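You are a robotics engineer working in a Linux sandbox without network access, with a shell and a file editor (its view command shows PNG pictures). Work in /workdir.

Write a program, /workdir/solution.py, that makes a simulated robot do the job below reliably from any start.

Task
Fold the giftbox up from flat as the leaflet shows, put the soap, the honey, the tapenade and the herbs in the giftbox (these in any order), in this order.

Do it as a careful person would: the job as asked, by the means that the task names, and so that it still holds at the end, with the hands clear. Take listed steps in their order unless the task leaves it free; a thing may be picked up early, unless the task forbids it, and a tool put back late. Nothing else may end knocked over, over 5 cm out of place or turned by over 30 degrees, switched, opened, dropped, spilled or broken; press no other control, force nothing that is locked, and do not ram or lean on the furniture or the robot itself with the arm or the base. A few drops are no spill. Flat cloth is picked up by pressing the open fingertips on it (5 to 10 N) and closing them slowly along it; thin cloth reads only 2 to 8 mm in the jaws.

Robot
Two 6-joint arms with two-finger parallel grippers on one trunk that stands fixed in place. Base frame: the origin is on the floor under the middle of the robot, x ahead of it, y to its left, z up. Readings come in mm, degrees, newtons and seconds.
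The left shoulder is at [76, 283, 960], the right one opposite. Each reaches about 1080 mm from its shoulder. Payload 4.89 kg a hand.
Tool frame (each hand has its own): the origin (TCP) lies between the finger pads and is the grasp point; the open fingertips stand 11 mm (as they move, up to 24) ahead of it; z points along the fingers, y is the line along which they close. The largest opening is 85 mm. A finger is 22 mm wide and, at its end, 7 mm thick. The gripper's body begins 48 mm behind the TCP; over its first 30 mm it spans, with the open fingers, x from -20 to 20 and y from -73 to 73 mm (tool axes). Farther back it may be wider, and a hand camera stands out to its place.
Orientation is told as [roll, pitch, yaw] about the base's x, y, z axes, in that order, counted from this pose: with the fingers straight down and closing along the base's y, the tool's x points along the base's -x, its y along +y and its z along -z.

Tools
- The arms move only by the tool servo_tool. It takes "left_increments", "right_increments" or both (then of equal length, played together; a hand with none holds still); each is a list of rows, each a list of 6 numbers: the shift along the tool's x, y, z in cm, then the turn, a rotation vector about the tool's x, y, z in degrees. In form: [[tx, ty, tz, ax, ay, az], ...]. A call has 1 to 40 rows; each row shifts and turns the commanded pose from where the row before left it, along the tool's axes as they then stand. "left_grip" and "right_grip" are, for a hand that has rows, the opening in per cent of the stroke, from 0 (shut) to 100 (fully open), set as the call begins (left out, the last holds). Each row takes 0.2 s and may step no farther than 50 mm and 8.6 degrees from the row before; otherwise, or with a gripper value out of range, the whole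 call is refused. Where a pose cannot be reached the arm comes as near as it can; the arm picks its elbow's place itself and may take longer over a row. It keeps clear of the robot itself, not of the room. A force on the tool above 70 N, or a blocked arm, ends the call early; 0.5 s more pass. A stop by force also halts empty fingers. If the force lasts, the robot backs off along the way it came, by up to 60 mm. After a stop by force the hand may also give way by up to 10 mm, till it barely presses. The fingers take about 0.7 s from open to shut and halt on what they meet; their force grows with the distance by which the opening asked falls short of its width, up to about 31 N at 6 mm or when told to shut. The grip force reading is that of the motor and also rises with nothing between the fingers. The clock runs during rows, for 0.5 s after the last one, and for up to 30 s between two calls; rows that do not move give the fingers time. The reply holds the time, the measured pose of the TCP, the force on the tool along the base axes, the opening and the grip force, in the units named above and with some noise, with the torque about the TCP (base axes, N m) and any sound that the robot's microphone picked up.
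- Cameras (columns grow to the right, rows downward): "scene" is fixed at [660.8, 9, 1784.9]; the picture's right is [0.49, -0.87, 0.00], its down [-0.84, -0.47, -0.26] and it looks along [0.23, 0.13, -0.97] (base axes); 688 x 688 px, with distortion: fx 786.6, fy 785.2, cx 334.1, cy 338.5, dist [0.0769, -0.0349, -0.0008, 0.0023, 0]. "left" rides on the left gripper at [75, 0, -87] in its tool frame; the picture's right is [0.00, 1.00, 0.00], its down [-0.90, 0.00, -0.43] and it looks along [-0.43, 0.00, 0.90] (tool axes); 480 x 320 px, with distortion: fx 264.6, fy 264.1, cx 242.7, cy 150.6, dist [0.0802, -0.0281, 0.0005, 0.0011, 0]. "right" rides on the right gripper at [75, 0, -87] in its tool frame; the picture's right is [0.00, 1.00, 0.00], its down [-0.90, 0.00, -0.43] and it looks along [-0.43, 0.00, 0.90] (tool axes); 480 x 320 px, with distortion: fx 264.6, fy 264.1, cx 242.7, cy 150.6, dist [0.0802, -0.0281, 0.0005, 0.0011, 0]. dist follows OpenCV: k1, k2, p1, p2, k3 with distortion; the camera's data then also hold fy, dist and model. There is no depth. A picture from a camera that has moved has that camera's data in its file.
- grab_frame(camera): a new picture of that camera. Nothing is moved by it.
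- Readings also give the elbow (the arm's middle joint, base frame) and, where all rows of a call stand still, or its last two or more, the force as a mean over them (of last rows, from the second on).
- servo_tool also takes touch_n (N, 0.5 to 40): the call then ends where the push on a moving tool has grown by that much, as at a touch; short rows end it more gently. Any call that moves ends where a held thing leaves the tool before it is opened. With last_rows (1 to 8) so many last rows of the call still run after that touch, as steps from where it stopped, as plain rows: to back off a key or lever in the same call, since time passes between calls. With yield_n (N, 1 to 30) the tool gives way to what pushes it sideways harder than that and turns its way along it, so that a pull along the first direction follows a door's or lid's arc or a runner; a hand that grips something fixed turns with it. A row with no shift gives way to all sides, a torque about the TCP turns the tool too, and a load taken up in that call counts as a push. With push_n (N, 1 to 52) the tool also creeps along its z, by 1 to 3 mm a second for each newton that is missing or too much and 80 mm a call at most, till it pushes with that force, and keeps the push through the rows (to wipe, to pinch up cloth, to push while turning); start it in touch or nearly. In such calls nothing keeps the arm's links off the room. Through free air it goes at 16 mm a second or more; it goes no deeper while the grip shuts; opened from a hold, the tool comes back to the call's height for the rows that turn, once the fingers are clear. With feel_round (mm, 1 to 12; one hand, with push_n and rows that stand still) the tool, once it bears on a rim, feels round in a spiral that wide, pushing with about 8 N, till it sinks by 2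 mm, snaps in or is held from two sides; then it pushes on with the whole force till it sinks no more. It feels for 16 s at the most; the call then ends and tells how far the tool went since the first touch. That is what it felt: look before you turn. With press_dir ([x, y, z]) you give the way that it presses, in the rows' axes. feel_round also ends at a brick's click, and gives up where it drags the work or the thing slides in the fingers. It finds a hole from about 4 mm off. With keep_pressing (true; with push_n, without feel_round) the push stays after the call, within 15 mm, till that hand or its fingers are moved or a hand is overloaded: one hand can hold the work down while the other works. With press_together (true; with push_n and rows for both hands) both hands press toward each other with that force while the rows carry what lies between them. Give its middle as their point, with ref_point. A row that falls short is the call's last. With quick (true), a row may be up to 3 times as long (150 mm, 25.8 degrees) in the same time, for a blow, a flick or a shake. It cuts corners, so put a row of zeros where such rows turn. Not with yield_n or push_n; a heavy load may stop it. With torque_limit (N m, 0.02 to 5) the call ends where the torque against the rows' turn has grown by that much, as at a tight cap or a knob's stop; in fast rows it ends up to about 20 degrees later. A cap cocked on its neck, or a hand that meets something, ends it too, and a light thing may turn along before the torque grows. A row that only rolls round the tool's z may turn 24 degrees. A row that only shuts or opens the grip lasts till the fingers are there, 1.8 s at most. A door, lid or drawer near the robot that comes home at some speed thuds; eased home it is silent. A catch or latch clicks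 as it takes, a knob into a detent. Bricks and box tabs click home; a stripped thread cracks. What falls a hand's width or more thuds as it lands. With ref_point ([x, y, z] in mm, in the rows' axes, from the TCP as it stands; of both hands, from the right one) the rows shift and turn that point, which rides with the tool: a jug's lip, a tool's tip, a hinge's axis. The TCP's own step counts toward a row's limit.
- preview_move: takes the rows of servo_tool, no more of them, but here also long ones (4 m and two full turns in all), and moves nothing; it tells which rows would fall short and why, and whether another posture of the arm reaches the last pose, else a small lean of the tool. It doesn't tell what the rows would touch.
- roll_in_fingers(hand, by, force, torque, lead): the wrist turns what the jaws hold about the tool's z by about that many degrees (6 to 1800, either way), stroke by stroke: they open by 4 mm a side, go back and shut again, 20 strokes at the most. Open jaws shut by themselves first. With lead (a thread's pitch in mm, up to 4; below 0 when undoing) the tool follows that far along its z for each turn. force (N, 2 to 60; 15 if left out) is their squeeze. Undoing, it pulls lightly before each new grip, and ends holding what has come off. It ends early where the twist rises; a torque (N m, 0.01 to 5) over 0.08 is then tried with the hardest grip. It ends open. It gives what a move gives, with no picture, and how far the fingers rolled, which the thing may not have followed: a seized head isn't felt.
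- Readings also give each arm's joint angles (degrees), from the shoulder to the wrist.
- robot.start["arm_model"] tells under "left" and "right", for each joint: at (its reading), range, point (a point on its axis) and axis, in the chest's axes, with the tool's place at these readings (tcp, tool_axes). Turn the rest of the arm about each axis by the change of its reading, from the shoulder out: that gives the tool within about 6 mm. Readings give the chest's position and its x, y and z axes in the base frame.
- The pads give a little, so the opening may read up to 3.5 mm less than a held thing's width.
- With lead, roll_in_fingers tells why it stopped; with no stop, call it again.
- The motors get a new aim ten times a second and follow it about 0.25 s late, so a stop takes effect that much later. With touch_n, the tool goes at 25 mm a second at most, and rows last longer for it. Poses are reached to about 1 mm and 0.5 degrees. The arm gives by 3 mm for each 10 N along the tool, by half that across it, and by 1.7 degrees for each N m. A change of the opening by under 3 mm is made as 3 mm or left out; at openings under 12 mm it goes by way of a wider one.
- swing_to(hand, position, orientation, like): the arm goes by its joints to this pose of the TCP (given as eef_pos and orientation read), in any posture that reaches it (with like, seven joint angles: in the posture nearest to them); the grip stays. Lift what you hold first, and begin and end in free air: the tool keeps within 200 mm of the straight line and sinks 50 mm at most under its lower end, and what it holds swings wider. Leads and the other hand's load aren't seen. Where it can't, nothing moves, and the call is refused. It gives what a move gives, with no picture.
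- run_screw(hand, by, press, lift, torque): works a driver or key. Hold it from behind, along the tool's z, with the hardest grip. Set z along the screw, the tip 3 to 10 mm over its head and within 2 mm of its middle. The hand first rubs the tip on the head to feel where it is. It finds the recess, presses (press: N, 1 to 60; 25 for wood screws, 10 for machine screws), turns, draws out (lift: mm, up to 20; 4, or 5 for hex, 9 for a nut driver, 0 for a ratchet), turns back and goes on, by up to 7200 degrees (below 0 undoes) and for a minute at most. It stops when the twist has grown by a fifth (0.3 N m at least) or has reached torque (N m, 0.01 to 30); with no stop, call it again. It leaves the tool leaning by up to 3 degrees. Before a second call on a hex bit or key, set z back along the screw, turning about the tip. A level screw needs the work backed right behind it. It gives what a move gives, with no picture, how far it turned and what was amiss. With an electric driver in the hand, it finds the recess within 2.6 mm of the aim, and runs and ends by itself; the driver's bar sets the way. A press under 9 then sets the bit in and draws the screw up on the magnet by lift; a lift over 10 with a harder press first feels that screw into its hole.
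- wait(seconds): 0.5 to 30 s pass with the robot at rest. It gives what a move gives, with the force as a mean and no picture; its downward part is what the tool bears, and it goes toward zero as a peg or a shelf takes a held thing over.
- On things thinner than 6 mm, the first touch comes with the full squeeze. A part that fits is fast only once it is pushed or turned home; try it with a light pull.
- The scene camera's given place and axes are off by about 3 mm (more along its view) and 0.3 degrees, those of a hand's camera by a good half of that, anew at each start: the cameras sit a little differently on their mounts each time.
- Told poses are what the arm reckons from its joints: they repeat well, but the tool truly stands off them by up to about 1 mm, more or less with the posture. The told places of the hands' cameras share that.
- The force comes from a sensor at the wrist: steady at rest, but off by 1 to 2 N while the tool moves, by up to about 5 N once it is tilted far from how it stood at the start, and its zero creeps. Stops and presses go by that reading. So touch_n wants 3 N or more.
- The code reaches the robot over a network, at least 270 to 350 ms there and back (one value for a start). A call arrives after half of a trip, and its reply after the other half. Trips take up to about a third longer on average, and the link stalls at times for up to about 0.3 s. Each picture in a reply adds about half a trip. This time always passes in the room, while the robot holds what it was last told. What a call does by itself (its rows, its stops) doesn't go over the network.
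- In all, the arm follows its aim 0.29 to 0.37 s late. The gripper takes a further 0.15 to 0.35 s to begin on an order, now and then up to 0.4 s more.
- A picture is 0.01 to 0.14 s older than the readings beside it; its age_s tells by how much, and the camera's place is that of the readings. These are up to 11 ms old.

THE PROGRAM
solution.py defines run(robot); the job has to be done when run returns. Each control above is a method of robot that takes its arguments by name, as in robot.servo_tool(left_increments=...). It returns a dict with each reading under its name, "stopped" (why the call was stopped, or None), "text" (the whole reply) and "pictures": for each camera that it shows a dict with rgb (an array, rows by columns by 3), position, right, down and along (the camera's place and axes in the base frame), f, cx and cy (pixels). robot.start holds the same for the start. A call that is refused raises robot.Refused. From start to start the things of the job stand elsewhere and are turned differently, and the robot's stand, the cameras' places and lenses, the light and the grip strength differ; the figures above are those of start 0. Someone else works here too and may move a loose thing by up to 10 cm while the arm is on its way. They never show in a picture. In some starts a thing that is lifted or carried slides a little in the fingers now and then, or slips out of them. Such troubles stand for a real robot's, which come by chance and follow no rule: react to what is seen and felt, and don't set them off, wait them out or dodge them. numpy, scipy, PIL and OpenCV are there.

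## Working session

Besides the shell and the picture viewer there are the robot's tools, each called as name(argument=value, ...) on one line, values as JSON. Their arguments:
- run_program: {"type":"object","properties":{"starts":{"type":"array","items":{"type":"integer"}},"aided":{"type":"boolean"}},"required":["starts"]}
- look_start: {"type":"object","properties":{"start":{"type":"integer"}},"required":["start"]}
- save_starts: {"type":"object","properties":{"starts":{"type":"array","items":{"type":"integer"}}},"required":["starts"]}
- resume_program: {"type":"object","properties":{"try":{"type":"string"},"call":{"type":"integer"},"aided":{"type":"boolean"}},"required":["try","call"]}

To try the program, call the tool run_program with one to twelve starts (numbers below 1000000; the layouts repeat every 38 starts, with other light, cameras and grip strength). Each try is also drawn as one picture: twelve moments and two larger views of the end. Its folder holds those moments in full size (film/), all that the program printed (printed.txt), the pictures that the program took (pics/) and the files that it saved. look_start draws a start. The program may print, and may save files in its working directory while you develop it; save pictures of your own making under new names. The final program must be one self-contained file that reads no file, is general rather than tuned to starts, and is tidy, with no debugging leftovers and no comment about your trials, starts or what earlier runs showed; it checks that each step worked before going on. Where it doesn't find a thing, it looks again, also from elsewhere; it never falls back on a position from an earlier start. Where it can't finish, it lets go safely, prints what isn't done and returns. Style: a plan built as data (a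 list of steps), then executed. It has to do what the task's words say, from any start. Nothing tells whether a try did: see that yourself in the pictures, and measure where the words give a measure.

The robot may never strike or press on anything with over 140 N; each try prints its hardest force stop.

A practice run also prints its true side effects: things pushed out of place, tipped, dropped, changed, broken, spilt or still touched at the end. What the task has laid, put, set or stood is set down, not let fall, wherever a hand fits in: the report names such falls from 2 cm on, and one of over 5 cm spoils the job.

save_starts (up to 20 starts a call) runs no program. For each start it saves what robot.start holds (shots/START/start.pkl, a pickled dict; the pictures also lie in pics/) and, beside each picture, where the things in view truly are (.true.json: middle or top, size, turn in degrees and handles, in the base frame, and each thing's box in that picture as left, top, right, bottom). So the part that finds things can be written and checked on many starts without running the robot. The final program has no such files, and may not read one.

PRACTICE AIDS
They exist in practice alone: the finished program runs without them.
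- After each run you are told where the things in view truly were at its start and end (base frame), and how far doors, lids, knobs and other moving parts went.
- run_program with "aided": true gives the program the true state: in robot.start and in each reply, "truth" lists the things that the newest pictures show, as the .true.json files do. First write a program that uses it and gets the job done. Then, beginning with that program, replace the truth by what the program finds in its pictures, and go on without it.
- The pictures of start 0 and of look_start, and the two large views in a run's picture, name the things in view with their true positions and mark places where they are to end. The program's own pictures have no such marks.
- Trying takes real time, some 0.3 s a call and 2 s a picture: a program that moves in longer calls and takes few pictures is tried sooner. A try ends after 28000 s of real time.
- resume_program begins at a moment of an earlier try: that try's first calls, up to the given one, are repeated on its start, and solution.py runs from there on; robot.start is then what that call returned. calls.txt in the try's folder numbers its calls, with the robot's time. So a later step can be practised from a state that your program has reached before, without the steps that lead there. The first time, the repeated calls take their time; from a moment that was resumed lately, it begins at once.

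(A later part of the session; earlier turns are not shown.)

View /workdir/my/leaf.png

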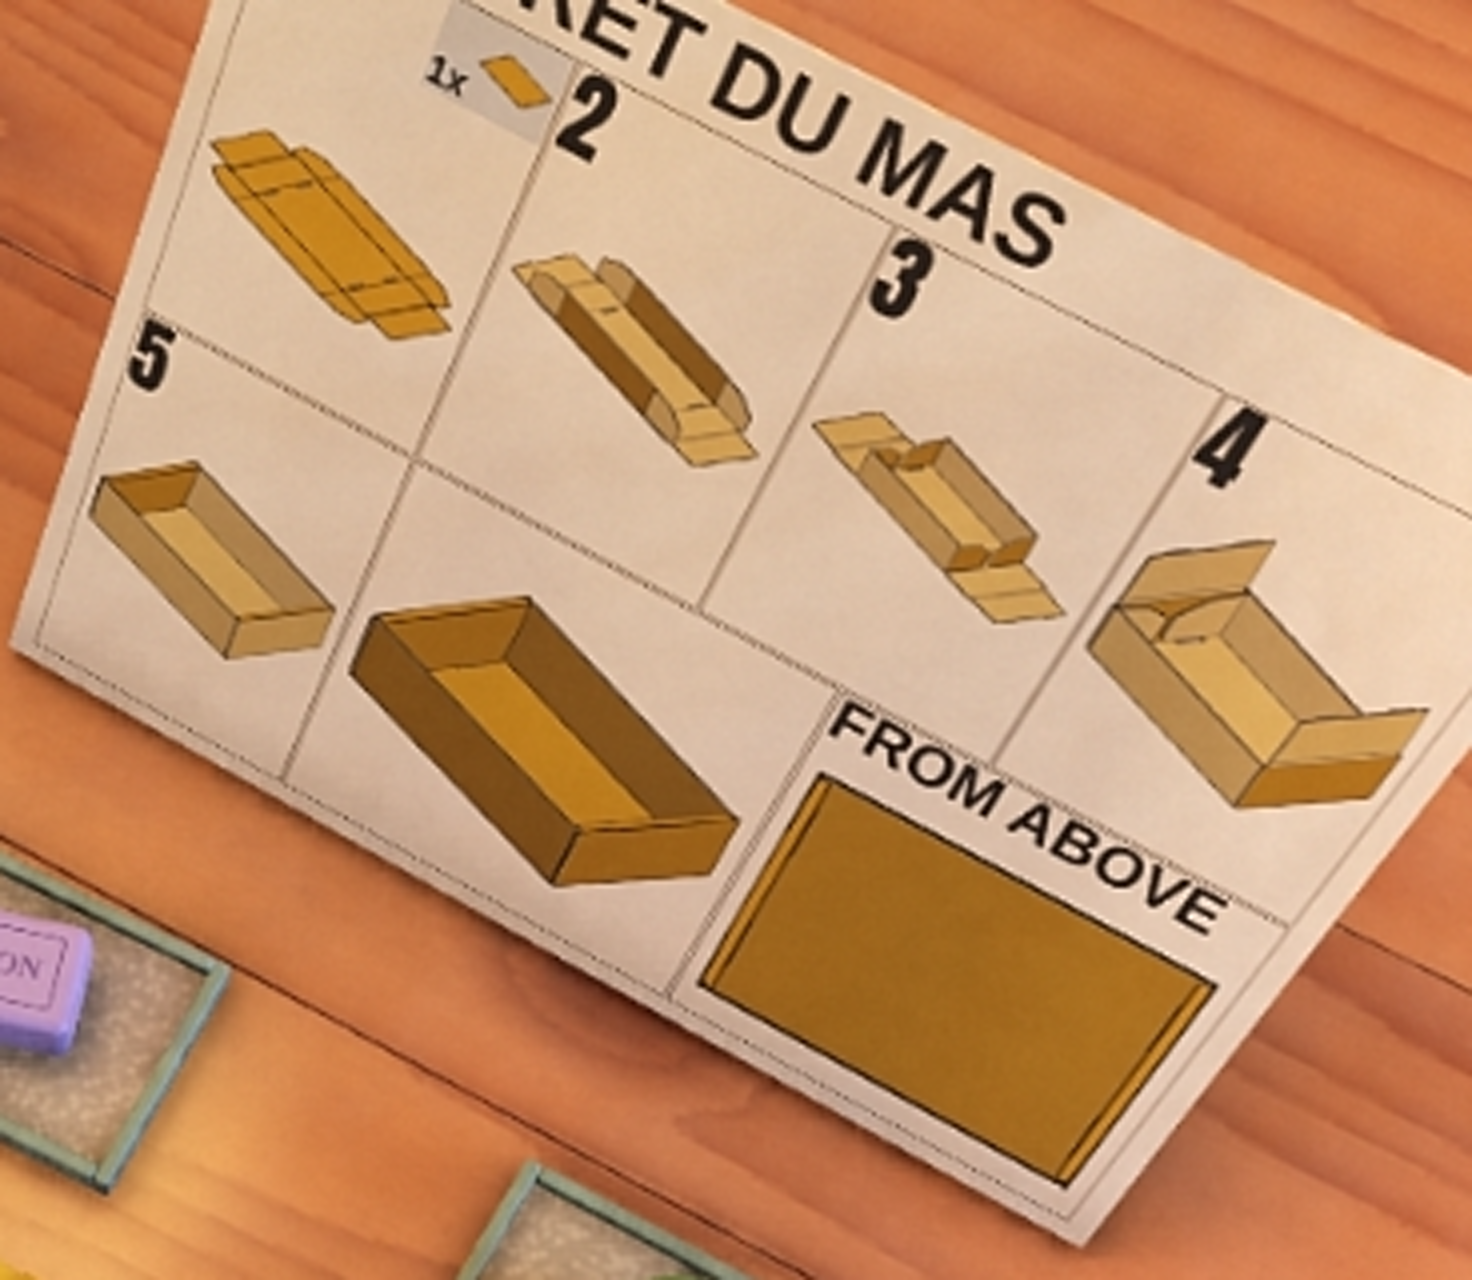

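View /workdir/my/mont0.jpg

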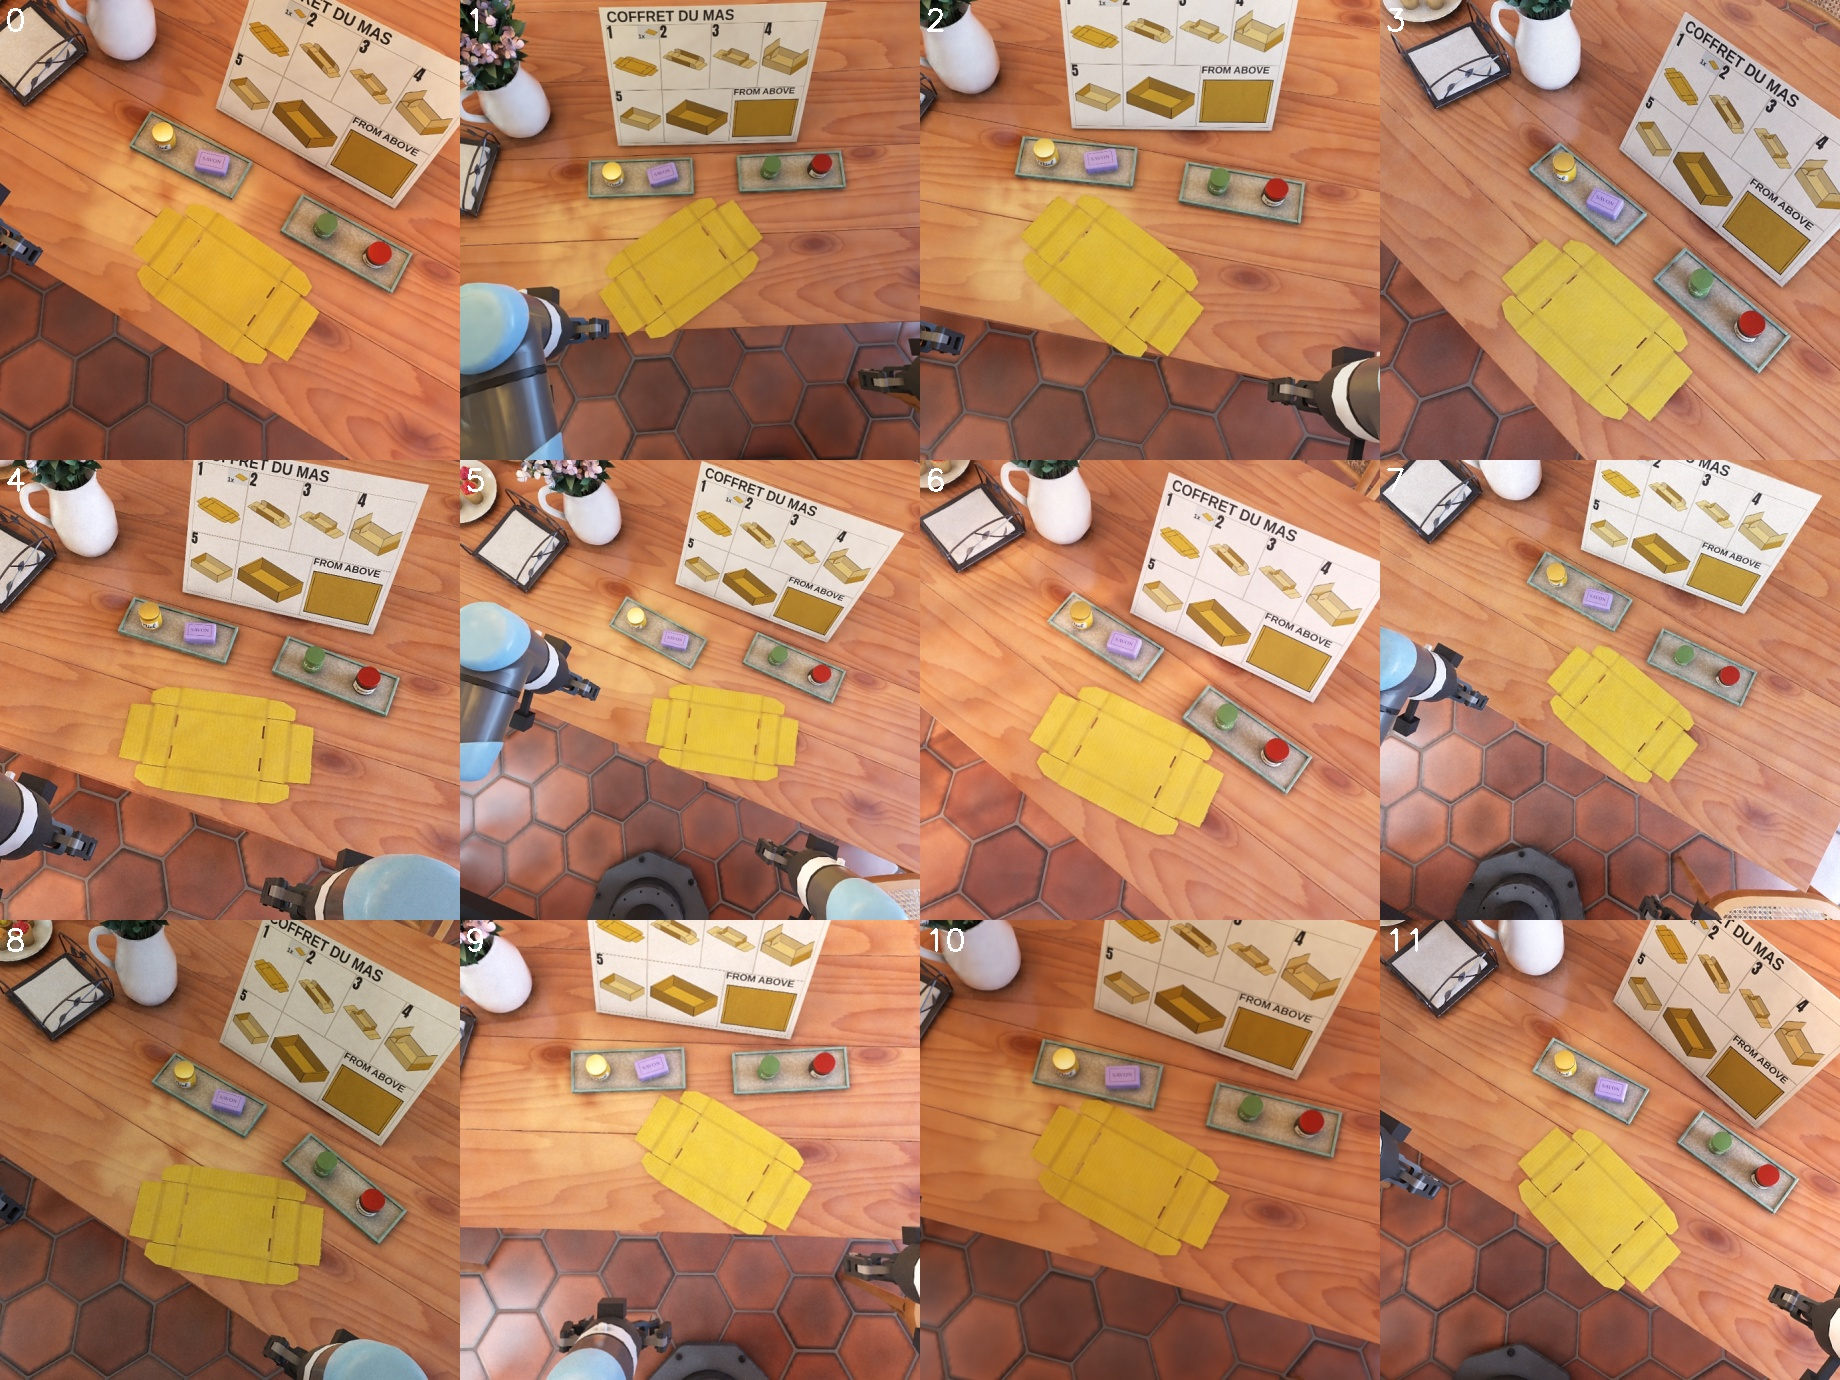

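```bash
cd /workdir; cat > my/util.py <<'E'
import cv2,numpy as np,json,pickle
def load(s):
    T={}
    for c in ('scene','left','right'):
        for t in json.load(open(f'/workdir/shots/{s}/pics/000_{c}.true.json'))['things']: T[t['name']]=t
    return pickle.load(open(f'/workdir/shots/{s}/start.pkl','rb')),T
def project(p,P):
    d=np.asarray(P,float)-np.asarray(p['position'])
    z=d@np.asarray(p['along']);x=d@np.asarray(p['right'])/z;y=d@np.asarray(p['down'])/z
    k1,k2,p1,p2,k3=p['dist'];r=x*x+y*y;g=1+k1*r+k2*r*r+k3*r**3
    return np.stack([p['cx']+p['f']*(x*g+2*p1*x*y+p2*(r+2*x*x)),p['cy']+p['fy']*(y*g+p1*(r+2*y*y)+2*p2*x*y)],-1)
def rect(p,c,yaw,hu,hv,res,z):
    u,v=np.meshgrid(np.arange(-hu,hu+1e-6,res),np.arange(hv,-hv-1e-6,-res))
    a=np.radians(yaw)
    P=np.stack([c[0]+u*np.cos(a)-v*np.sin(a),c[1]+u*np.sin(a)+v*np.cos(a),u*0+z],-1)
    q=project(p,P).astype(np.float32)
    return cv2.remap(np.ascontiguousarray(p['rgb']),q[...,0],q[...,1],cv2.INTER_CUBIC)
def loadpic(path):
    p=json.load(open(path.replace('.png','.json')));p['rgb']=cv2.imread(path)[...,::-1].copy()
    for k in ('position','right','down','along','dist'): p[k]=np.array(p[k],float)
    return p
E
cat > my/m2.py <<'E'
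from util import *
acc=None;ref=None
import collections
L=collections.defaultdict(list)
for s in range(38):
    d,T=load(s);g=T['giftbox']
    a=np.radians(g['yaw']);R=np.array([[np.cos(a),np.sin(a)],[-np.sin(a),np.cos(a)]])
    for n,t in T.items():
        if 'pivot' in t:
            L[n].append(np.r_[R@(np.array(t['pivot'][:2])-g['centre'][:2]),R@(np.array(t['centre'][:2])-g['centre'][:2])])
    im=rect(d['pictures']['scene'],g['centre'],g['yaw'],200,125,0.25,766.5).astype(np.float32)
    f=cv2.GaussianBlur((im[...,1]-im[...,2])/(im.sum(-1)+1),(0,0),2)
    if ref is None: ref=f;acc=im.copy();Ws=[];continue
    W=np.eye(2,3,dtype=np.float32)
    _,W=cv2.findTransformECC(ref,f,W,cv2.MOTION_EUCLIDEAN,(3,60,1e-5))
    acc+=cv2.warpAffine(im,W,im.shape[1::-1],flags=cv2.INTER_LINEAR|cv2.WARP_INVERSE_MAP)
for n in sorted(L): print(n,np.round(np.mean(L[n],0),1),len(L[n]))
im=np.clip(acc/38,0,255).astype(np.uint8)[...,::-1].copy()
np.save('avg.npy',im)
for u in range(-200,201,20): cv2.putText(im,str(u),(int((u+200)*4)-12,25),0,.45,(0,0,0));cv2.line(im,(int((u+200)*4),0),(int((u+200)*4),10),(0,0,0))
for v in range(-120,121,20): cv2.putText(im,str(v),(12,int((125-v)*4)+4),0,.45,(0,0,0));cv2.line(im,(0,int((125-v)*4)),(10,int((125-v)*4)),(0,0,0))
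cv2.imwrite('avg.png',im)
ims=[]
for s in range(40):
    d,T=load(s)
    im=rect(d['pictures']['scene'],[880,80],-90,450,330,2.5,765)[...,::-1].copy()
    cv2.putText(im,str(s),(5,20),0,.7,(255,255,255),2);ims.append(im)
cv2.imwrite('all.jpg',np.vstack([np.hstack(ims[i*5:i*5+5]) for i in range(8)]))
E
cd my; python3 m2.py
```

```text
giftbox back wall [ 0.3 61.2  0.2 83.2] 15
giftbox front wall [ -0.1 -61.   -0.  -83. ] 26
giftbox left back ear [ -88.4   83.5 -114.8   81.6] 26
giftbox left front ear [ -88.4  -83.3 -115.   -81.4] 30
giftbox left inner wall [-1.397e+02  2.000e-01 -1.612e+02  1.000e-01] 36
giftbox left outer wall [-9.090e+01  1.000e-01 -1.129e+02  1.000e-01] 34
giftbox left wall top [-1.347e+02  1.000e-01 -1.373e+02  0.000e+00] 36
giftbox right back ear [ 88.7  83.5 115.   81.5] 24
giftbox right front ear [ 88.4 -83.5 115.  -81.6] 32
giftbox right inner wall [ 1.396e+02 -0.000e+00  1.613e+02 -1.000e-01] 37
giftbox right outer wall [ 9.08e+01 -1.00e-01  1.13e+02 -2.00e-01] 34
giftbox right wall top [ 1.349e+02 -1.000e-01  1.373e+02 -0.000e+00] 35
```

View /workdir/my/avg.png

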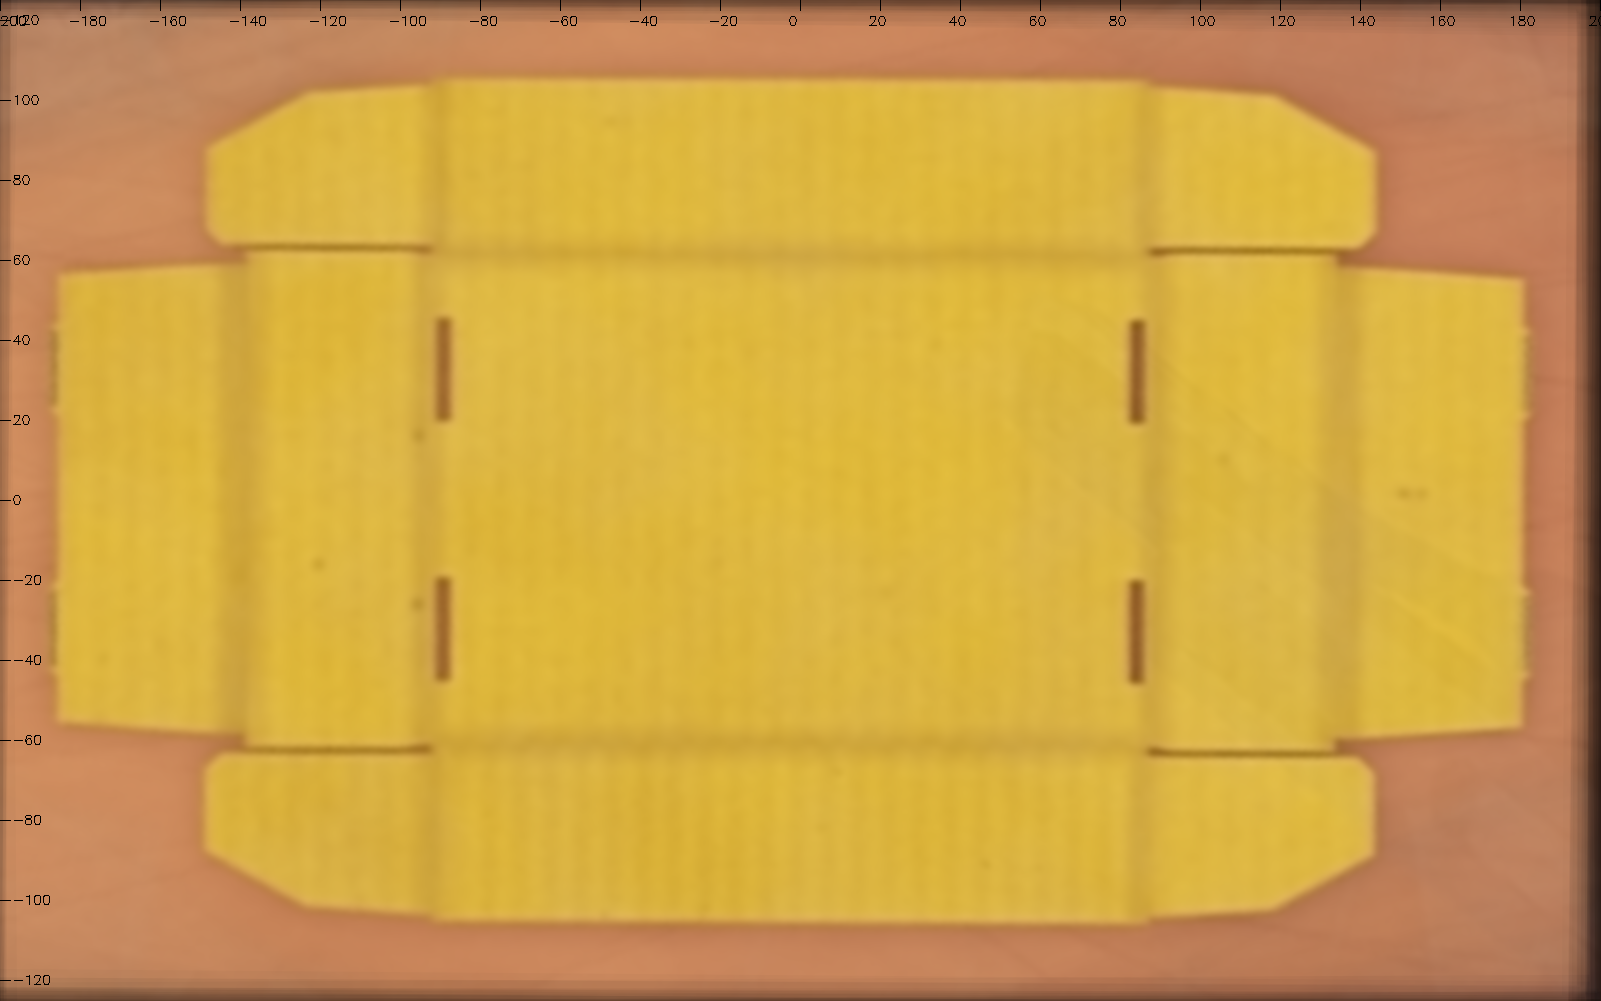

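View /workdir/my/all.jpg

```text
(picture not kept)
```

```bash
cd /workdir; cat > my/lib.py <<'E'
import numpy as np, cv2, time
from scipy.spatial.transform import Rotation as Rot
np.set_printoptions(precision=1,suppress=True,linewidth=200)
DOWN=np.diag([-1.,1.,-1.])
def rot(axis,deg):
    a=np.asarray(axis,float);return Rot.from_rotvec(a/np.linalg.norm(a)*np.radians(deg)).as_matrix()
X,Y,Z=np.eye(3)
def A(*a): return np.array(a,float)
class Rig:
    def __init__(s,robot):
        s.r=robot;s.truth={};s.cmd={};s.take(robot.start)
        for h in ('left','right'): s.cmd[h]=s.pose(h)
        s.n=0
    def take(s,o):
        if 'left_eef_pos' in o or 'right_eef_pos' in o: s.o={**getattr(s,'o',{}),**o}
        t=o.get('truth')
        if t:
            if isinstance(t,dict): t=t.get('things',t)
            s.fresh={x['name'] for x in t}
            for x in t: s.truth[x['name']]=x
        return o
    def pose(s,h):
        return A(*s.o[h+'_eef_pos']),Rot.from_euler('xyz',s.o[h+'_orientation'],degrees=True).as_matrix()@DOWN
    def force(s,h): return A(*s.o[h+'_force'])
    def go(s,left=None,right=None,step=40,turn=8,lg=None,rg=None,settle=0,tag='',**kw):
        way={h:(w if isinstance(w,list) else [w]) for h,w in (('left',left),('right',right)) if w is not None}
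        n=max(map(len,way.values()))
        cur={h:s.pose(h) for h in way};path={h:[] for h in way}
        for i in range(n):
            nx={h:way[h][min(i,len(way[h])-1)] for h in way}
            rv={h:Rot.from_matrix(cur[h][1].T@nx[h][1]).as_rotvec() for h in way}
            k=max(1,int(np.ceil(max(max(np.linalg.norm(nx[h][0]-cur[h][0])/step,np.degrees(np.linalg.norm(rv[h]))/turn) for h in way)-1e-6)))
            for h in way:
                for j in range(1,k+1):
                    path[h].append((cur[h][0]+(nx[h][0]-cur[h][0])*j/k,cur[h][1]@Rot.from_rotvec(rv[h]*j/k).as_matrix()))
            cur=nx
        for h in way: path[h]+=[path[h][-1]]*settle
        N=len(path[h])
        for a in range(0,N,40):
            args=dict(kw)
            for h in way:
                p,R=s.pose(h);rows=[]
                for q,Q in path[h][a:a+40]:
                    rows.append([*map(float,R.T@(q-p)/10),*map(float,Rot.from_matrix(R.T@Q).as_rotvec(degrees=True))]);p,R=q,Q
                args[h+'_increments']=rows
                g=lg if h=='left' else rg
                if g is not None: args[h+'_grip']=float(np.clip(g/0.85,0,100))
                s.cmd[h]=(p,R)
            o=s.take(s.r.servo_tool(**args));s.n+=1
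            if o['stopped']: break
        print(f"[{s.n}] t={o['t']:.0f} {tag}",*[f"{h[0]}: p{s.pose(h)[0]} e{s.pose(h)[0]-s.cmd[h][0]} F{s.force(h)} w{o[h+'_grip_width']}" for h in way],o['stopped'] or '',*[f'{k}={o[k]}' for k in o if 'sound' in k or 'heard' in k])
        return o
    def look(s,cam='scene'):
        o=s.take(s.r.grab_frame(camera=cam));s.n+=1
        return o['pictures'][cam]
    def state(s,cams=('scene',)):
        fr=set()
        for c in cams: s.look(c);fr|=s.fresh
        g=s.truth['giftbox']
        print('   BOX',g['centre'],g['yaw'],g['tilt'],'' if 'giftbox' in fr else '(old)',' '.join(''.join(w[0] for w in n.split()[1:]).upper()+'=%g'%t['now'] for n,t in sorted(s.truth.items()) if 'now' in t and n in fr))
    def box(s):
        g=s.truth['giftbox'];yaw=(g['yaw']%180)-90
        return Frame(A(g['centre'][0],g['centre'][1],765),yaw)
class Frame:
    """x: across the box, away from the robot; y: along it, to the left"""
    def __init__(s,o,yaw): s.o=o;s.yaw=yaw;s.R=rot(Z,yaw)
    def p(s,x,y,z): return s.o+s.R@A(x,y,z)
    def at(s,xyz,R=np.eye(3),tip=(0,0,0)):
        Q=s.R@R@DOWN
        return s.p(*xyz)-Q@A(*tip),Q
E
cat > my/e1.py <<'E'
def run(robot):
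    g=Rig(robot);B=g.box()
    t0=time.time()
    o=g.go(right=B.at((-40,-230,60)),rg=85)
    print(o['text']);print(o.keys(),o['pictures'].keys(),time.time()-t0)
    for w in (85,60,40,20,0):
        g.go(right=B.at((-40,-230,35)),rg=w,settle=4)
        o=g.go(right=B.at((-40,-230,5)),touch_n=4,step=1,tag='touch%d'%w)
        p,R=g.pose('right')
        g.go(right=(p,R),settle=2)
        g.go(right=(p-Z,R),settle=2)
        g.go(right=(p-2*Z,R),settle=2)
        g.go(right=g.pose('right'),settle=2)
    print(o['text'])
    g.go(right=B.at((-40,-230,100)))
    g.look('right')
    # look at the right hand with the left camera
    P=A(650,0,1000)
    g.go(right=(P,DOWN),left=(P+A(0,130,10),rot(X,-64.5)@rot(Z,90)@DOWN))
    for w in (0,40,85):
        g.go(right=(P,DOWN),rg=w,settle=5);g.look('left')
        g.go(right=(P,rot(Z,90)@DOWN));g.look('left')
    g.state()
E
cat my/lib.py my/e1.py > solution.py
```

```text
(no output)
```

run_program(starts=[0], aided=true)

```text
start 0: the program ran to its end; ended at 98 s after 47 calls; force stops 0; side effects: none; picture: runs/003_start0/film.png
truly, at the start (base frame, mm): giftbox middle [806.0, 87.0, 766.0], turned -96.0 degrees; soap middle [1000.0, 225.0, 786.0], turned -74.0 degrees; giftbox inside top [810.0, 87.0, 767.0], turned -96.0 degrees; honey middle [997.0, 335.0, 796.0], turned -89.0 degrees; tapenade middle [986.0, -142.0, 796.0], turned -91.0 degrees; herbs middle [988.0, -32.0, 798.0], turned -91.0 degrees; giftbox left front ear middle [737.0, 210.0, 766.0], turned to 0.0 degrees (shut 90.0, open 0.0); giftbox left inner wall middle [823.0, 248.0, 766.0], turned to 0.0 degrees (shut 90.0, open 0.0); giftbox left wall top middle [820.0, 224.0, 766.0], turned to 0.0 degrees (shut 90.0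, open 0.0); giftbox left outer wall middle [818.0, 200.0, 766.0], turned to 0.0 degrees (shut 90.0, open 0.0); giftbox right front ear middle [713.0, -18.0, 766.0], turned to 0.0 degrees (shut 90.0, open 0.0); giftbox front wall middle [723.0, 96.0, 766.0], turned to 0.0 degrees (shut 90.0, open 0.0); giftbox right inner wall middle [789.0, -73.0, 766.0], turned to 0.0 degrees (shut 90.0, open 0.0); giftbox right wall top middle [792.0, -49.0, 766.0], turned to 0.0 degrees (shut 90.0, open 0.0); giftbox left back ear middle [899.0, 193.0, 766.0], turned to 0.0 degrees (shut 90.0, open 0.0); giftbox right outer wall middle [794.0, -25.0, 766.0], turned to 0.0 degrees (shut 90.0, open 0.0)
truly, at the end (base frame, mm): giftbox middle [806.0, 87.0, 766.0], turned -96.0 degrees; soap middle [1000.0, 225.0, 786.0], turned -74.0 degrees; giftbox inside top [810.0, 87.0, 767.0], turned -96.0 degrees; honey middle [997.0, 335.0, 796.0], turned -89.0 degrees; tapenade middle [986.0, -142.0, 796.0], turned -91.0 degrees; herbs middle [988.0, -32.0, 798.0], turned -91.0 degrees; giftbox right front ear middle [713.0, -18.0, 766.0], turned to 0.0 degrees (shut 90.0, open 0.0); giftbox front wall middle [723.0, 96.0, 766.0], turned to 0.0 degrees (shut 90.0, open 0.0); giftbox left front ear middle [737.0, 210.0, 766.0], turned to 0.0 degrees (shut 90.0, open 0.0); giftbox right outer wall middle [794.0, -25.0, 766.0], turned to -0.0 degrees (shut 90.0, open 0.0); giftbox right wall top middle [791.0, -49.0, 766.0], turned to -0.0 degrees (shut 90.0, open 0.0); giftbox right inner wall middle [789.0, -73.0, 766.0], turned to -0.0 degrees (shut 90.0, open 0.0); giftbox left outer wall middle [818.0, 200.0, 766.0], turned to 0.0 degrees (shut 90.0, open 0.0); giftbox left wall top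 middle [821.0, 224.0, 766.0], turned to -0.0 degrees (shut 90.0, open 0.0); giftbox left inner wall middle [823.0, 248.0, 766.0], turned to -0.0 degrees (shut 90.0, open 0.0); giftbox right back ear middle [875.0, -36.0, 766.0], turned to -0.0 degrees (shut 90.0, open 0.0)
truly, parts that move: giftbox left front ear turns from 90 (shut) to 0 (open) degrees: 0 at the start, 0 to 0 on the way, 0 at the end; giftbox left inner wall turns from 90 (shut) to 0 (open) degrees: 0 at the start, 0 to 0 on the way, -0 at the end; giftbox left wall top turns from 90 (shut) to 0 (open) degrees: 0 at the start, 0 to 0 on the way, -0 at the end; giftbox left outer wall turns from 90 (shut) to 0 (open) degrees: 0 at the start, 0 to 0 on the way, 0 at the end; giftbox right front ear turns from 90 (shut) to 0 (open) degrees: 0 at the start, 0 to 0 on the way, 0 at the end; giftbox front wall turns from 90 (shut) to 0 (open) degrees: 0 at the start, 0 to 0 on the way, 0 at the end; giftbox right inner wall turns from 90 (shut) to 0 (open) degrees: 0 at the start, 0 to 0 on the way, -0 at the end; giftbox right wall top turns from 90 (shut) to 0 (open) degrees: 0 at the start, 0 to 0 on the way, -0 at the end
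 0.   2.5] w19.7 
[24] t=53  r: p[ 742.4 -137.7  788.7] e[ 0.  -0.1  2. ] F[0.8 1.  6. ] w19.7 
[25] t=54  r: p[ 742.4 -137.7  788.7] e[0. 0. 0.] F[1.1 1.4 6. ] w19.7 
[26] t=56  r: p[ 741.5 -137.2  797.2] e[-0.7  0.4 -2.8] F[ 0.   0.3 -0.3] w0.0 
[27] t=60 touch0 r: p[ 741.5 -137.   788.7] e[-0.7  0.6 18.7] F[-0.2  0.2  1.2] w0.0 stopped in row 12 (right hand): the force on the tool changed by as much as was asked; the commanded pose now lies on the row's line, as far along as the tool got
[28] t=61  r: p[ 741.5 -137.1  788.7] e[ 0.  -0.1  0. ] F[-0.7 -0.1  0.9] w0.0 
[29] t=63  r: p[ 741.5 -137.1  788.6] e[ 0.  -0.1  0.9] F[-0.8  0.   2.7] w0.0 
[30] t=64  r: p[ 741.5 -137.   788.6] e[0.  0.  1.9] F[-2.2 -0.5  6.9] w0.0 
[31] t=66  r: p[ 741.5 -137.   788.6] e[0. 0. 0.] F[-1.9 -0.5  7.1] w0.0 
t: 59.6
left_eef_pos: [664.7, 353.6, 1078.0]
left_orientation: [0.0, -0.1, -0.1]
left_force: [0.1, 0.0, 0.0]
left_torque: [0.01, 0.0, 0.0]
left_grip_width: 85.3
left_grip_force: 0.1
left_joint angles: [-6.5, 14.2, 0.0, 83.4, 97.7, 90.0, -6.5]
left_elbow: [164.9, 425.0, 1371.9]
right_eef_pos: [741.5, -137.0, 788.7]
right_orientation: [-0.2, 0.4, -6.2]
right_force: [-0.2, 0.2, 1.2]
right_torque: [0.01, -0.04, -0.01]
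right_grip_width: 0.0
right_grip_force: 24.7
right_joint angles: [12.1, 46.0, 0.0, 78.8, 124.4, 90.1, 18.3]
right_elbow: [357.0, -349.2, 1255.0]
right joints allow a turn about the tool's z of: [150.0, -190.0]
chest position: [-0.1, 0.2, 959.9]
chest axes: [[1.0, 0.0, 0.0], [0.0, 1.0, 0.0], [0.0, 0.0, 1.0]]
stopped in row 12 (right hand): the force on the tool changed by as much as was asked; the commanded pose now lies on the row's line, as far along as the tool got
[32] t=68  r: p[ 741.7 -138.4  861.7] e[-0.5 -0.8 -3.3] F[-0.3 -0.2 -0.6] w0.0 
[34] t=72  l: p[ 650.5  130.4 1010.7] e[0.5 0.4 0.7] F[-1.2  3.2  1.2] w85.3 r: p[ 650.9    0.3 1000.9] e[0.9 0.3 0.9] F[-0.2  0.1 -0.8] w0.0 
[35] t=74  r: p[649.6   0.6 999.9] e[-0.4  0.6 -0.1] F[-0.5  0.  -0.4] w0.0 
[37] t=78  r: p[ 650.3   -0.2 1000.2] e[ 0.3 -0.2  0.2] F[-0.3  0.5 -0.2] w0.0 
[39] t=83  r: p[ 650.4   -0.3 1000.3] e[ 0.4 -0.3  0.3] F[-0.4  0.2 -0.3] w40.1 
[41] t=87  r: p[ 650.5   -0.3 1000.4] e[ 0.5 -0.3  0.4] F[-0.4 -0.2 -0.2] w40.1 
[43] t=92  r: p[ 650.6   -0.4 1000.5] e[ 0.6 -0.4  0.5] F[-0.6  0.7 -0.3] w85.3 
[45] t=96  r: p[ 649.1   -0.  1000.1] e[-0.9 -0.   0.1] F[0.2 0.6 0. ] w85.3 
   BOX [806.0, 87.0, 766.0] -96.0 0  FW=0 LFE=0 LIW=-0 LOW=0 LWT=-0 RBE=-0 RFE=0 RIW=-0 ROW=-0 RWT=-0
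```

```bash
cd /workdir; ls runs/003_start0 runs/003_start0/pics; grep -v '^left\|^right\|^chest' runs/003_start0/printed.txt | cut -c1-130| head -32; head -5 runs/003_start0/calls.txt | cut -c1-200
cat > my/mont.py <<'E'
import sys,cv2,numpy as np
out,cols,w=sys.argv[1],int(sys.argv[2]),int(sys.argv[3]);fs=sys.argv[4:]
ims=[]
for f in fs:
    im=cv2.imread(f);im=cv2.resize(im,(w,int(w*im.shape[0]/im.shape[1])),interpolation=cv2.INTER_AREA if w<im.shape[1] else cv2.INTER_CUBIC)
    cv2.putText(im,f.split('/')[-1][:-4],(3,14),0,.5,(255,255,255),1);ims.append(im)
rows=[]
for i in range(0,len(ims),cols):
    r=ims[i:i+cols];H=max(x.shape[0] for x in r)
    r=[np.pad(x,((0,H-x.shape[0]),(0,0),(0,0))) for x in r]+[np.zeros((H,w,3),np.uint8)]*(cols-len(r))
    rows.append(np.hstack(r))
cv2.imwrite(out,np.vstack(rows))
E
python3 my/mont.py my/v.jpg 3 480 runs/003_start0/pics/*left.png
```

```text
runs/003_start0:
calls.txt
film
film.png
pics
printed.txt
solution.py

runs/003_start0/pics:
000_left.json
000_left.png
000_right.json
000_right.png
000_scene.json
000_scene.png
043_right.json
043_right.png
047_left.json
047_left.png
050_left.json
050_left.png
053_left.json
053_left.png
055_left.json
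055_left.png
058_left.json
058_left.png
060_left.json
060_left.png
061_scene.json
061_scene.png
[1] t=3  r: p[ 742.3 -137.9  824.7] e[ 0.1 -0.3 -0.3] F[0.1 0.1 0.4] w85.3 
t: 2.6
dict_keys(['stopped', 'text', 't', 'left_eef_pos', 'left_orientation', 'left_force', 'left_torque', 'left_grip_width', 'left_grip_
[2] t=5  r: p[ 741.5 -136.9  800.5] e[-0.7  0.7  0.5] F[-0.1 -0.2  0.4] w85.3 
[3] t=11 touch85 r: p[ 742.3 -137.3  776.9] e[0.1 0.3 6.9] F[-0.1 -0.3  0.8] w85.3 stopped in row 28 (right hand): the force on th
[4] t=13  r: p[ 742.3 -137.3  777. ] e[0.  0.  0.1] F[-0.2 -0.3  0.7] w85.3 
[5] t=14  r: p[ 742.3 -137.3  776.7] e[0.  0.  0.8] F[-0.1 -0.1  2. ] w85.3 
[6] t=16  r: p[ 742.3 -137.2  776.5] e[0.  0.1 1.6] F[ 1.  -0.3  4.5] w85.7 
[7] t=18  r: p[ 742.3 -137.2  776.6] e[0.  0.  0.1] F[0.9 0.4 4.7] w85.3 
[8] t=20  r: p[ 741.9 -137.6  797.4] e[-0.3 -0.  -2.6] F[-0.1  0.2 -0.6] w60.5 
[9] t=24 touch60 r: p[ 741.4 -137.9  783.8] e[-0.8 -0.3 13.8] F[0.1 0.1 0.6] w60.5 stopped in row 16 (right hand): the force on th
[10] t=25  r: p[ 741.4 -137.9  783.8] e[0. 0. 0.] F[-0.1  0.2  0.5] w60.5 
[11] t=27  r: p[ 741.4 -138.   783.7] e[ 0.  -0.1  0.9] F[ 0.  -0.4  2.7] w60.5 
[12] t=29  r: p[ 741.4 -137.7  783.5] e[0.  0.2 1.7] F[-1.  -0.2  6.4] w60.9 
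[13] t=30  r: p[ 741.4 -137.7  783.5] e[0. 0. 0.] F[-0.9  0.3  6.3] w60.9 
[14] t=32  r: p[ 742.5 -137.2  796.8] e[ 0.3  0.4 -3.2] F[-0.3  0.  -0.3] w40.5 
[15] t=36 touch40 r: p[ 742.9 -137.2  787.4] e[ 0.7  0.4 17.4] F[0.1 0.1 0.2] w40.1 stopped in row 13 (right hand): the force on t
[16] t=38  r: p[ 742.9 -137.2  787.4] e[0. 0. 0.] F[ 0.   0.1 -0.1] w40.5 
[17] t=39  r: p[ 742.9 -137.2  787.3] e[0.  0.  0.9] F[0.3 0.1 2.9] w40.1 
[18] t=41  r: p[ 743.  -137.1  787.3] e[0.1 0.1 1.9] F[-1.8  0.4  7.3] w40.5 
[19] t=43  r: p[ 743.  -137.1  787.3] e[0. 0. 0.] F[-1.6 -0.4  6.6] w40.5 
[20] t=45  r: p[ 741.7 -137.8  796.9] e[-0.5 -0.2 -3.1] F[-0.6 -0.2 -0.6] w19.7 
[21] t=48 touch20 r: p[ 742.4 -137.6  788.7] e[ 0.2 -0.  18.7] F[0.  0.4 0.7] w19.7 stopped in row 11 (right hand): the force on t
[22] t=49  r: p[ 742.4 -137.6  788.7] e[0. 0. 0.] F[0.  0.2 0.2] w19.7 
[23] t=51  r: p[ 742.5 -137.6  788.7] e[0.1 0.  1. ] F[-0.5  0.   2.5] w19.7 
[24] t=53  r: p[ 742.4 -137.7  788.7] e[ 0.  -0.1  2. ] F[0.8 1.  6. ] w19.7 
[25] t=54  r: p[ 742.4 -137.7  788.7] e[0. 0. 0.] F[1.1 1.4 6. ] w19.7 
[26] t=56  r: p[ 741.5 -137.2  797.2] e[-0.7  0.4 -2.8] F[ 0.   0.3 -0.3] w0.0 
[27] t=60 touch0 r: p[ 741.5 -137.   788.7] e[-0.7  0.6 18.7] F[-0.2  0.2  1.2] w0.0 stopped in row 12 (right hand): the force on 
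[28] t=61  r: p[ 741.5 -137.1  788.7] e[ 0.  -0.1  0. ] F[-0.7 -0.1  0.9] w0.0 
[29] t=63  r: p[ 741.5 -137.1  788.6] e[ 0.  -0.1  0.9] F[-0.8  0.   2.7] w0.0 
[30] t=64  r: p[ 741.5 -137.   788.6] e[0.  0.  1.9] F[-2.2 -0.5  6.9] w0.0 
1 2.6 s servo_tool
2 4.6 s servo_tool
3 11.1 s servo_tool
4 12.7 s servo_tool
5 14.4 s servo_tool
```

View /workdir/runs/003_start0/film.png

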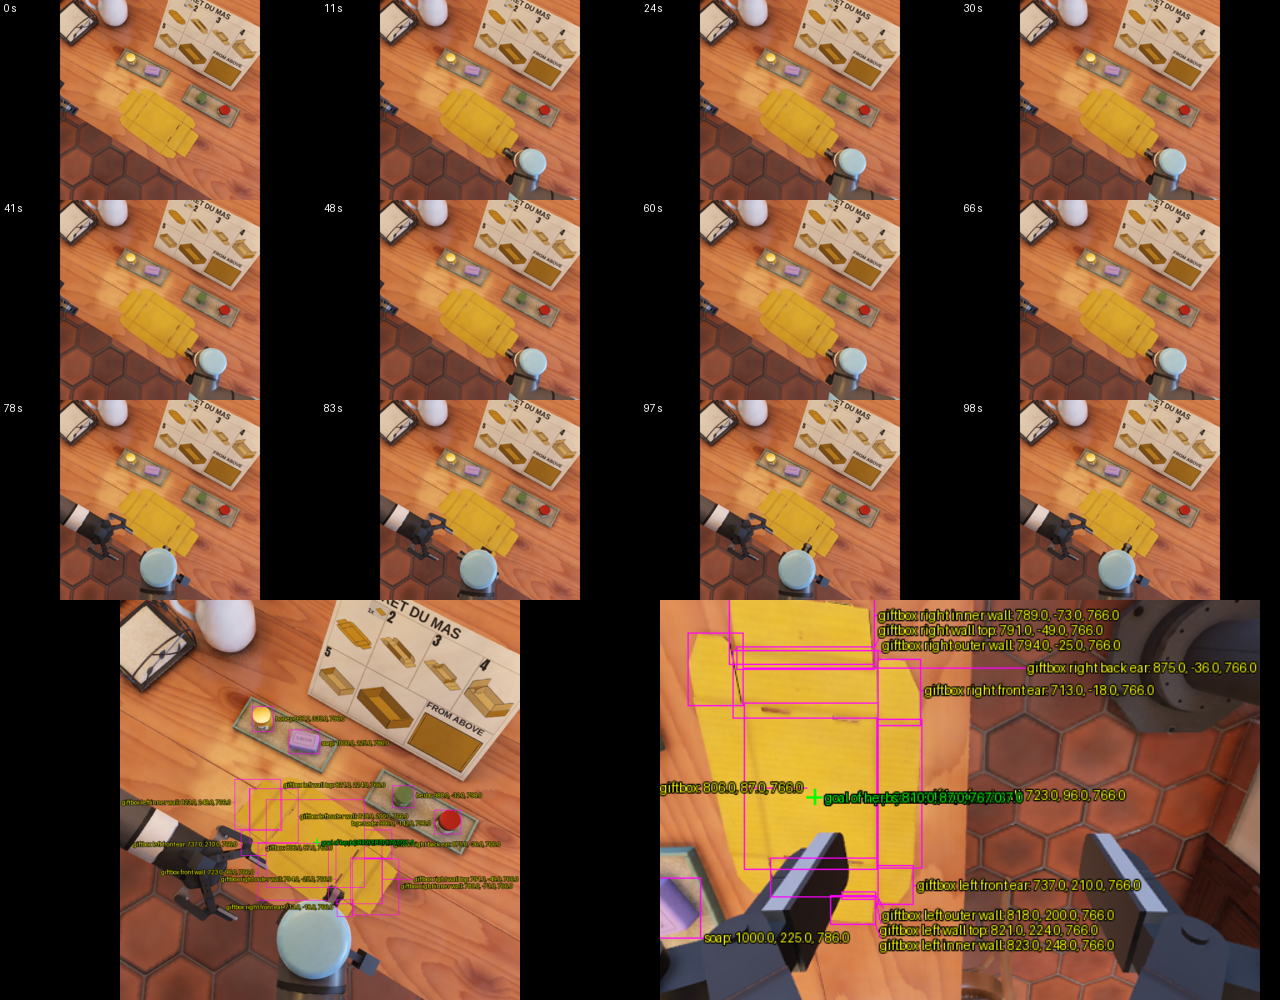

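View /workdir/my/v.jpg

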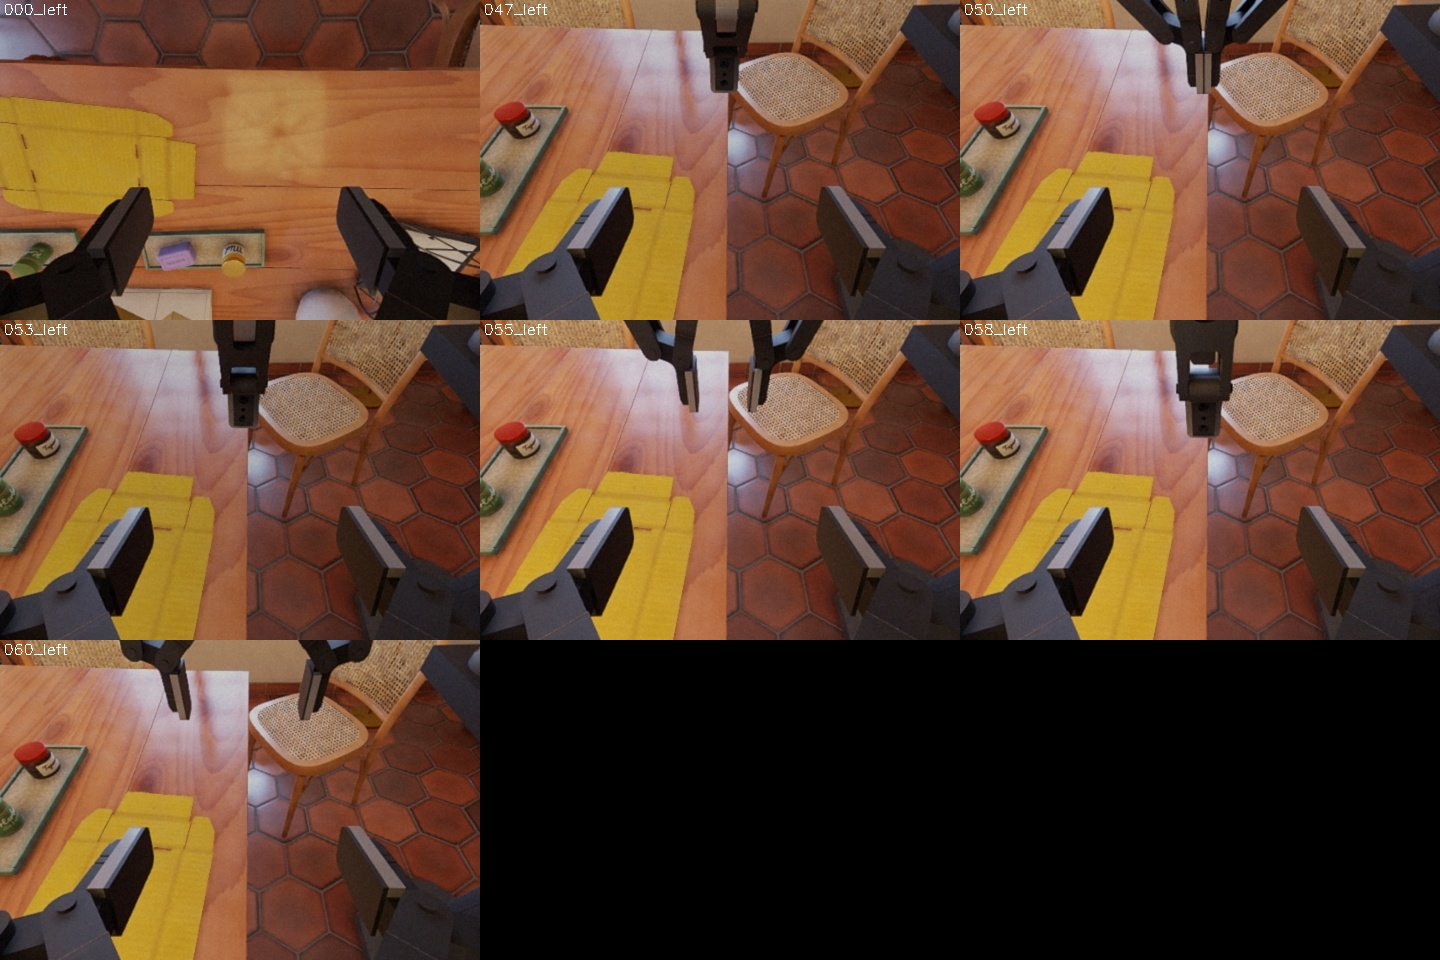

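```bash
cd /workdir; python3 - <<'E'
s=open('my/lib.py').read()
s=s.replace("cur={h:s.pose(h) for h in way}","cur={h:s.cmd[h] for h in way}")
s=s.replace("p,R=s.pose(h);rows=[]","p,R=s.cmd[h];rows=[];first[h]=s.cmd[h]")
s=s.replace("args=dict(kw)","args=dict(kw);first={}")
s=s.replace("            if o['stopped']: break\n","""            if o['stopped'] or 'push_n' in kw:
                for h in way: s.sync(h,[first[h]]+path[h][a:a+40],'row\\'s line' in (o['stopped'] or ''))
            if o['stopped']: break
""")
s=s.replace("o['stopped'] or '',","(o['stopped'] or '').replace('the force on the tool changed by as much as was asked; the commanded pose now lies on the row\\'s line, as far along as the tool got','touch'),")
s=s.replace("    def look(","""    def sync(s,h,path,online):
        p,R=s.pose(h)
        if not online: s.cmd[h]=(p,R);return
        best=None
        for (a,Ra),(b,Rb) in zip(path,path[1:]):
            d=b-a;t=np.clip((p-a)@d/max(d@d,1e-9),0,1);e=np.linalg.norm(a+t*d-p)
            if best is None or e<best[0]: best=(e,a+t*d,Ra@Rot.from_rotvec(t*Rot.from_matrix(Ra.T@Rb).as_rotvec()).as_matrix())
        s.cmd[h]=best[1:]
    def by(s,h,d,**kw):
        p,R=s.cmd[h];return s.go(**{h:(p+d,R)},**kw)
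    def look(""")
open('my/lib.py','w').write(s)
E
cat > my/e2.py <<'E'
def run(robot):
    g=Rig(robot);B=g.box()
    RL=rot(X,-30)
    g.go(left=B.at((40,0,60),RL,(0,7,24)),right=B.at((-109,-100,200),tip=(-11,0,24)),lg=0,rg=0)
    g.go(left=B.at((40,0,8),RL,(0,7,24)),right=B.at((-109,0,8),tip=(-11,0,24)))
    g.by('left',-12*Z,touch_n=4,step=1);g.by('left',-6*Z,settle=2)
    g.by('right',-12*Z,touch_n=4,step=1);g.by('right',0.5*Z,settle=2)
    ex=B.R@X
    for i in range(10):
        g.by('right',ex*0.8,settle=2)
        if g.force('right')@ex<-6: break
    p0,R=g.cmd['right']
    for a in (3,6,10,15,20,25,30,40):
        g.go(right=(p0+ex*44*(1-np.cos(np.radians(a)))+Z*44*np.sin(np.radians(a)),R),step=1.5,settle=2,tag=a)
        if a in (10,20,40): g.state(('right',))
    g.state(('left',))
E
cat my/lib.py my/e2.py > solution.py
```

```text
(no output)
```

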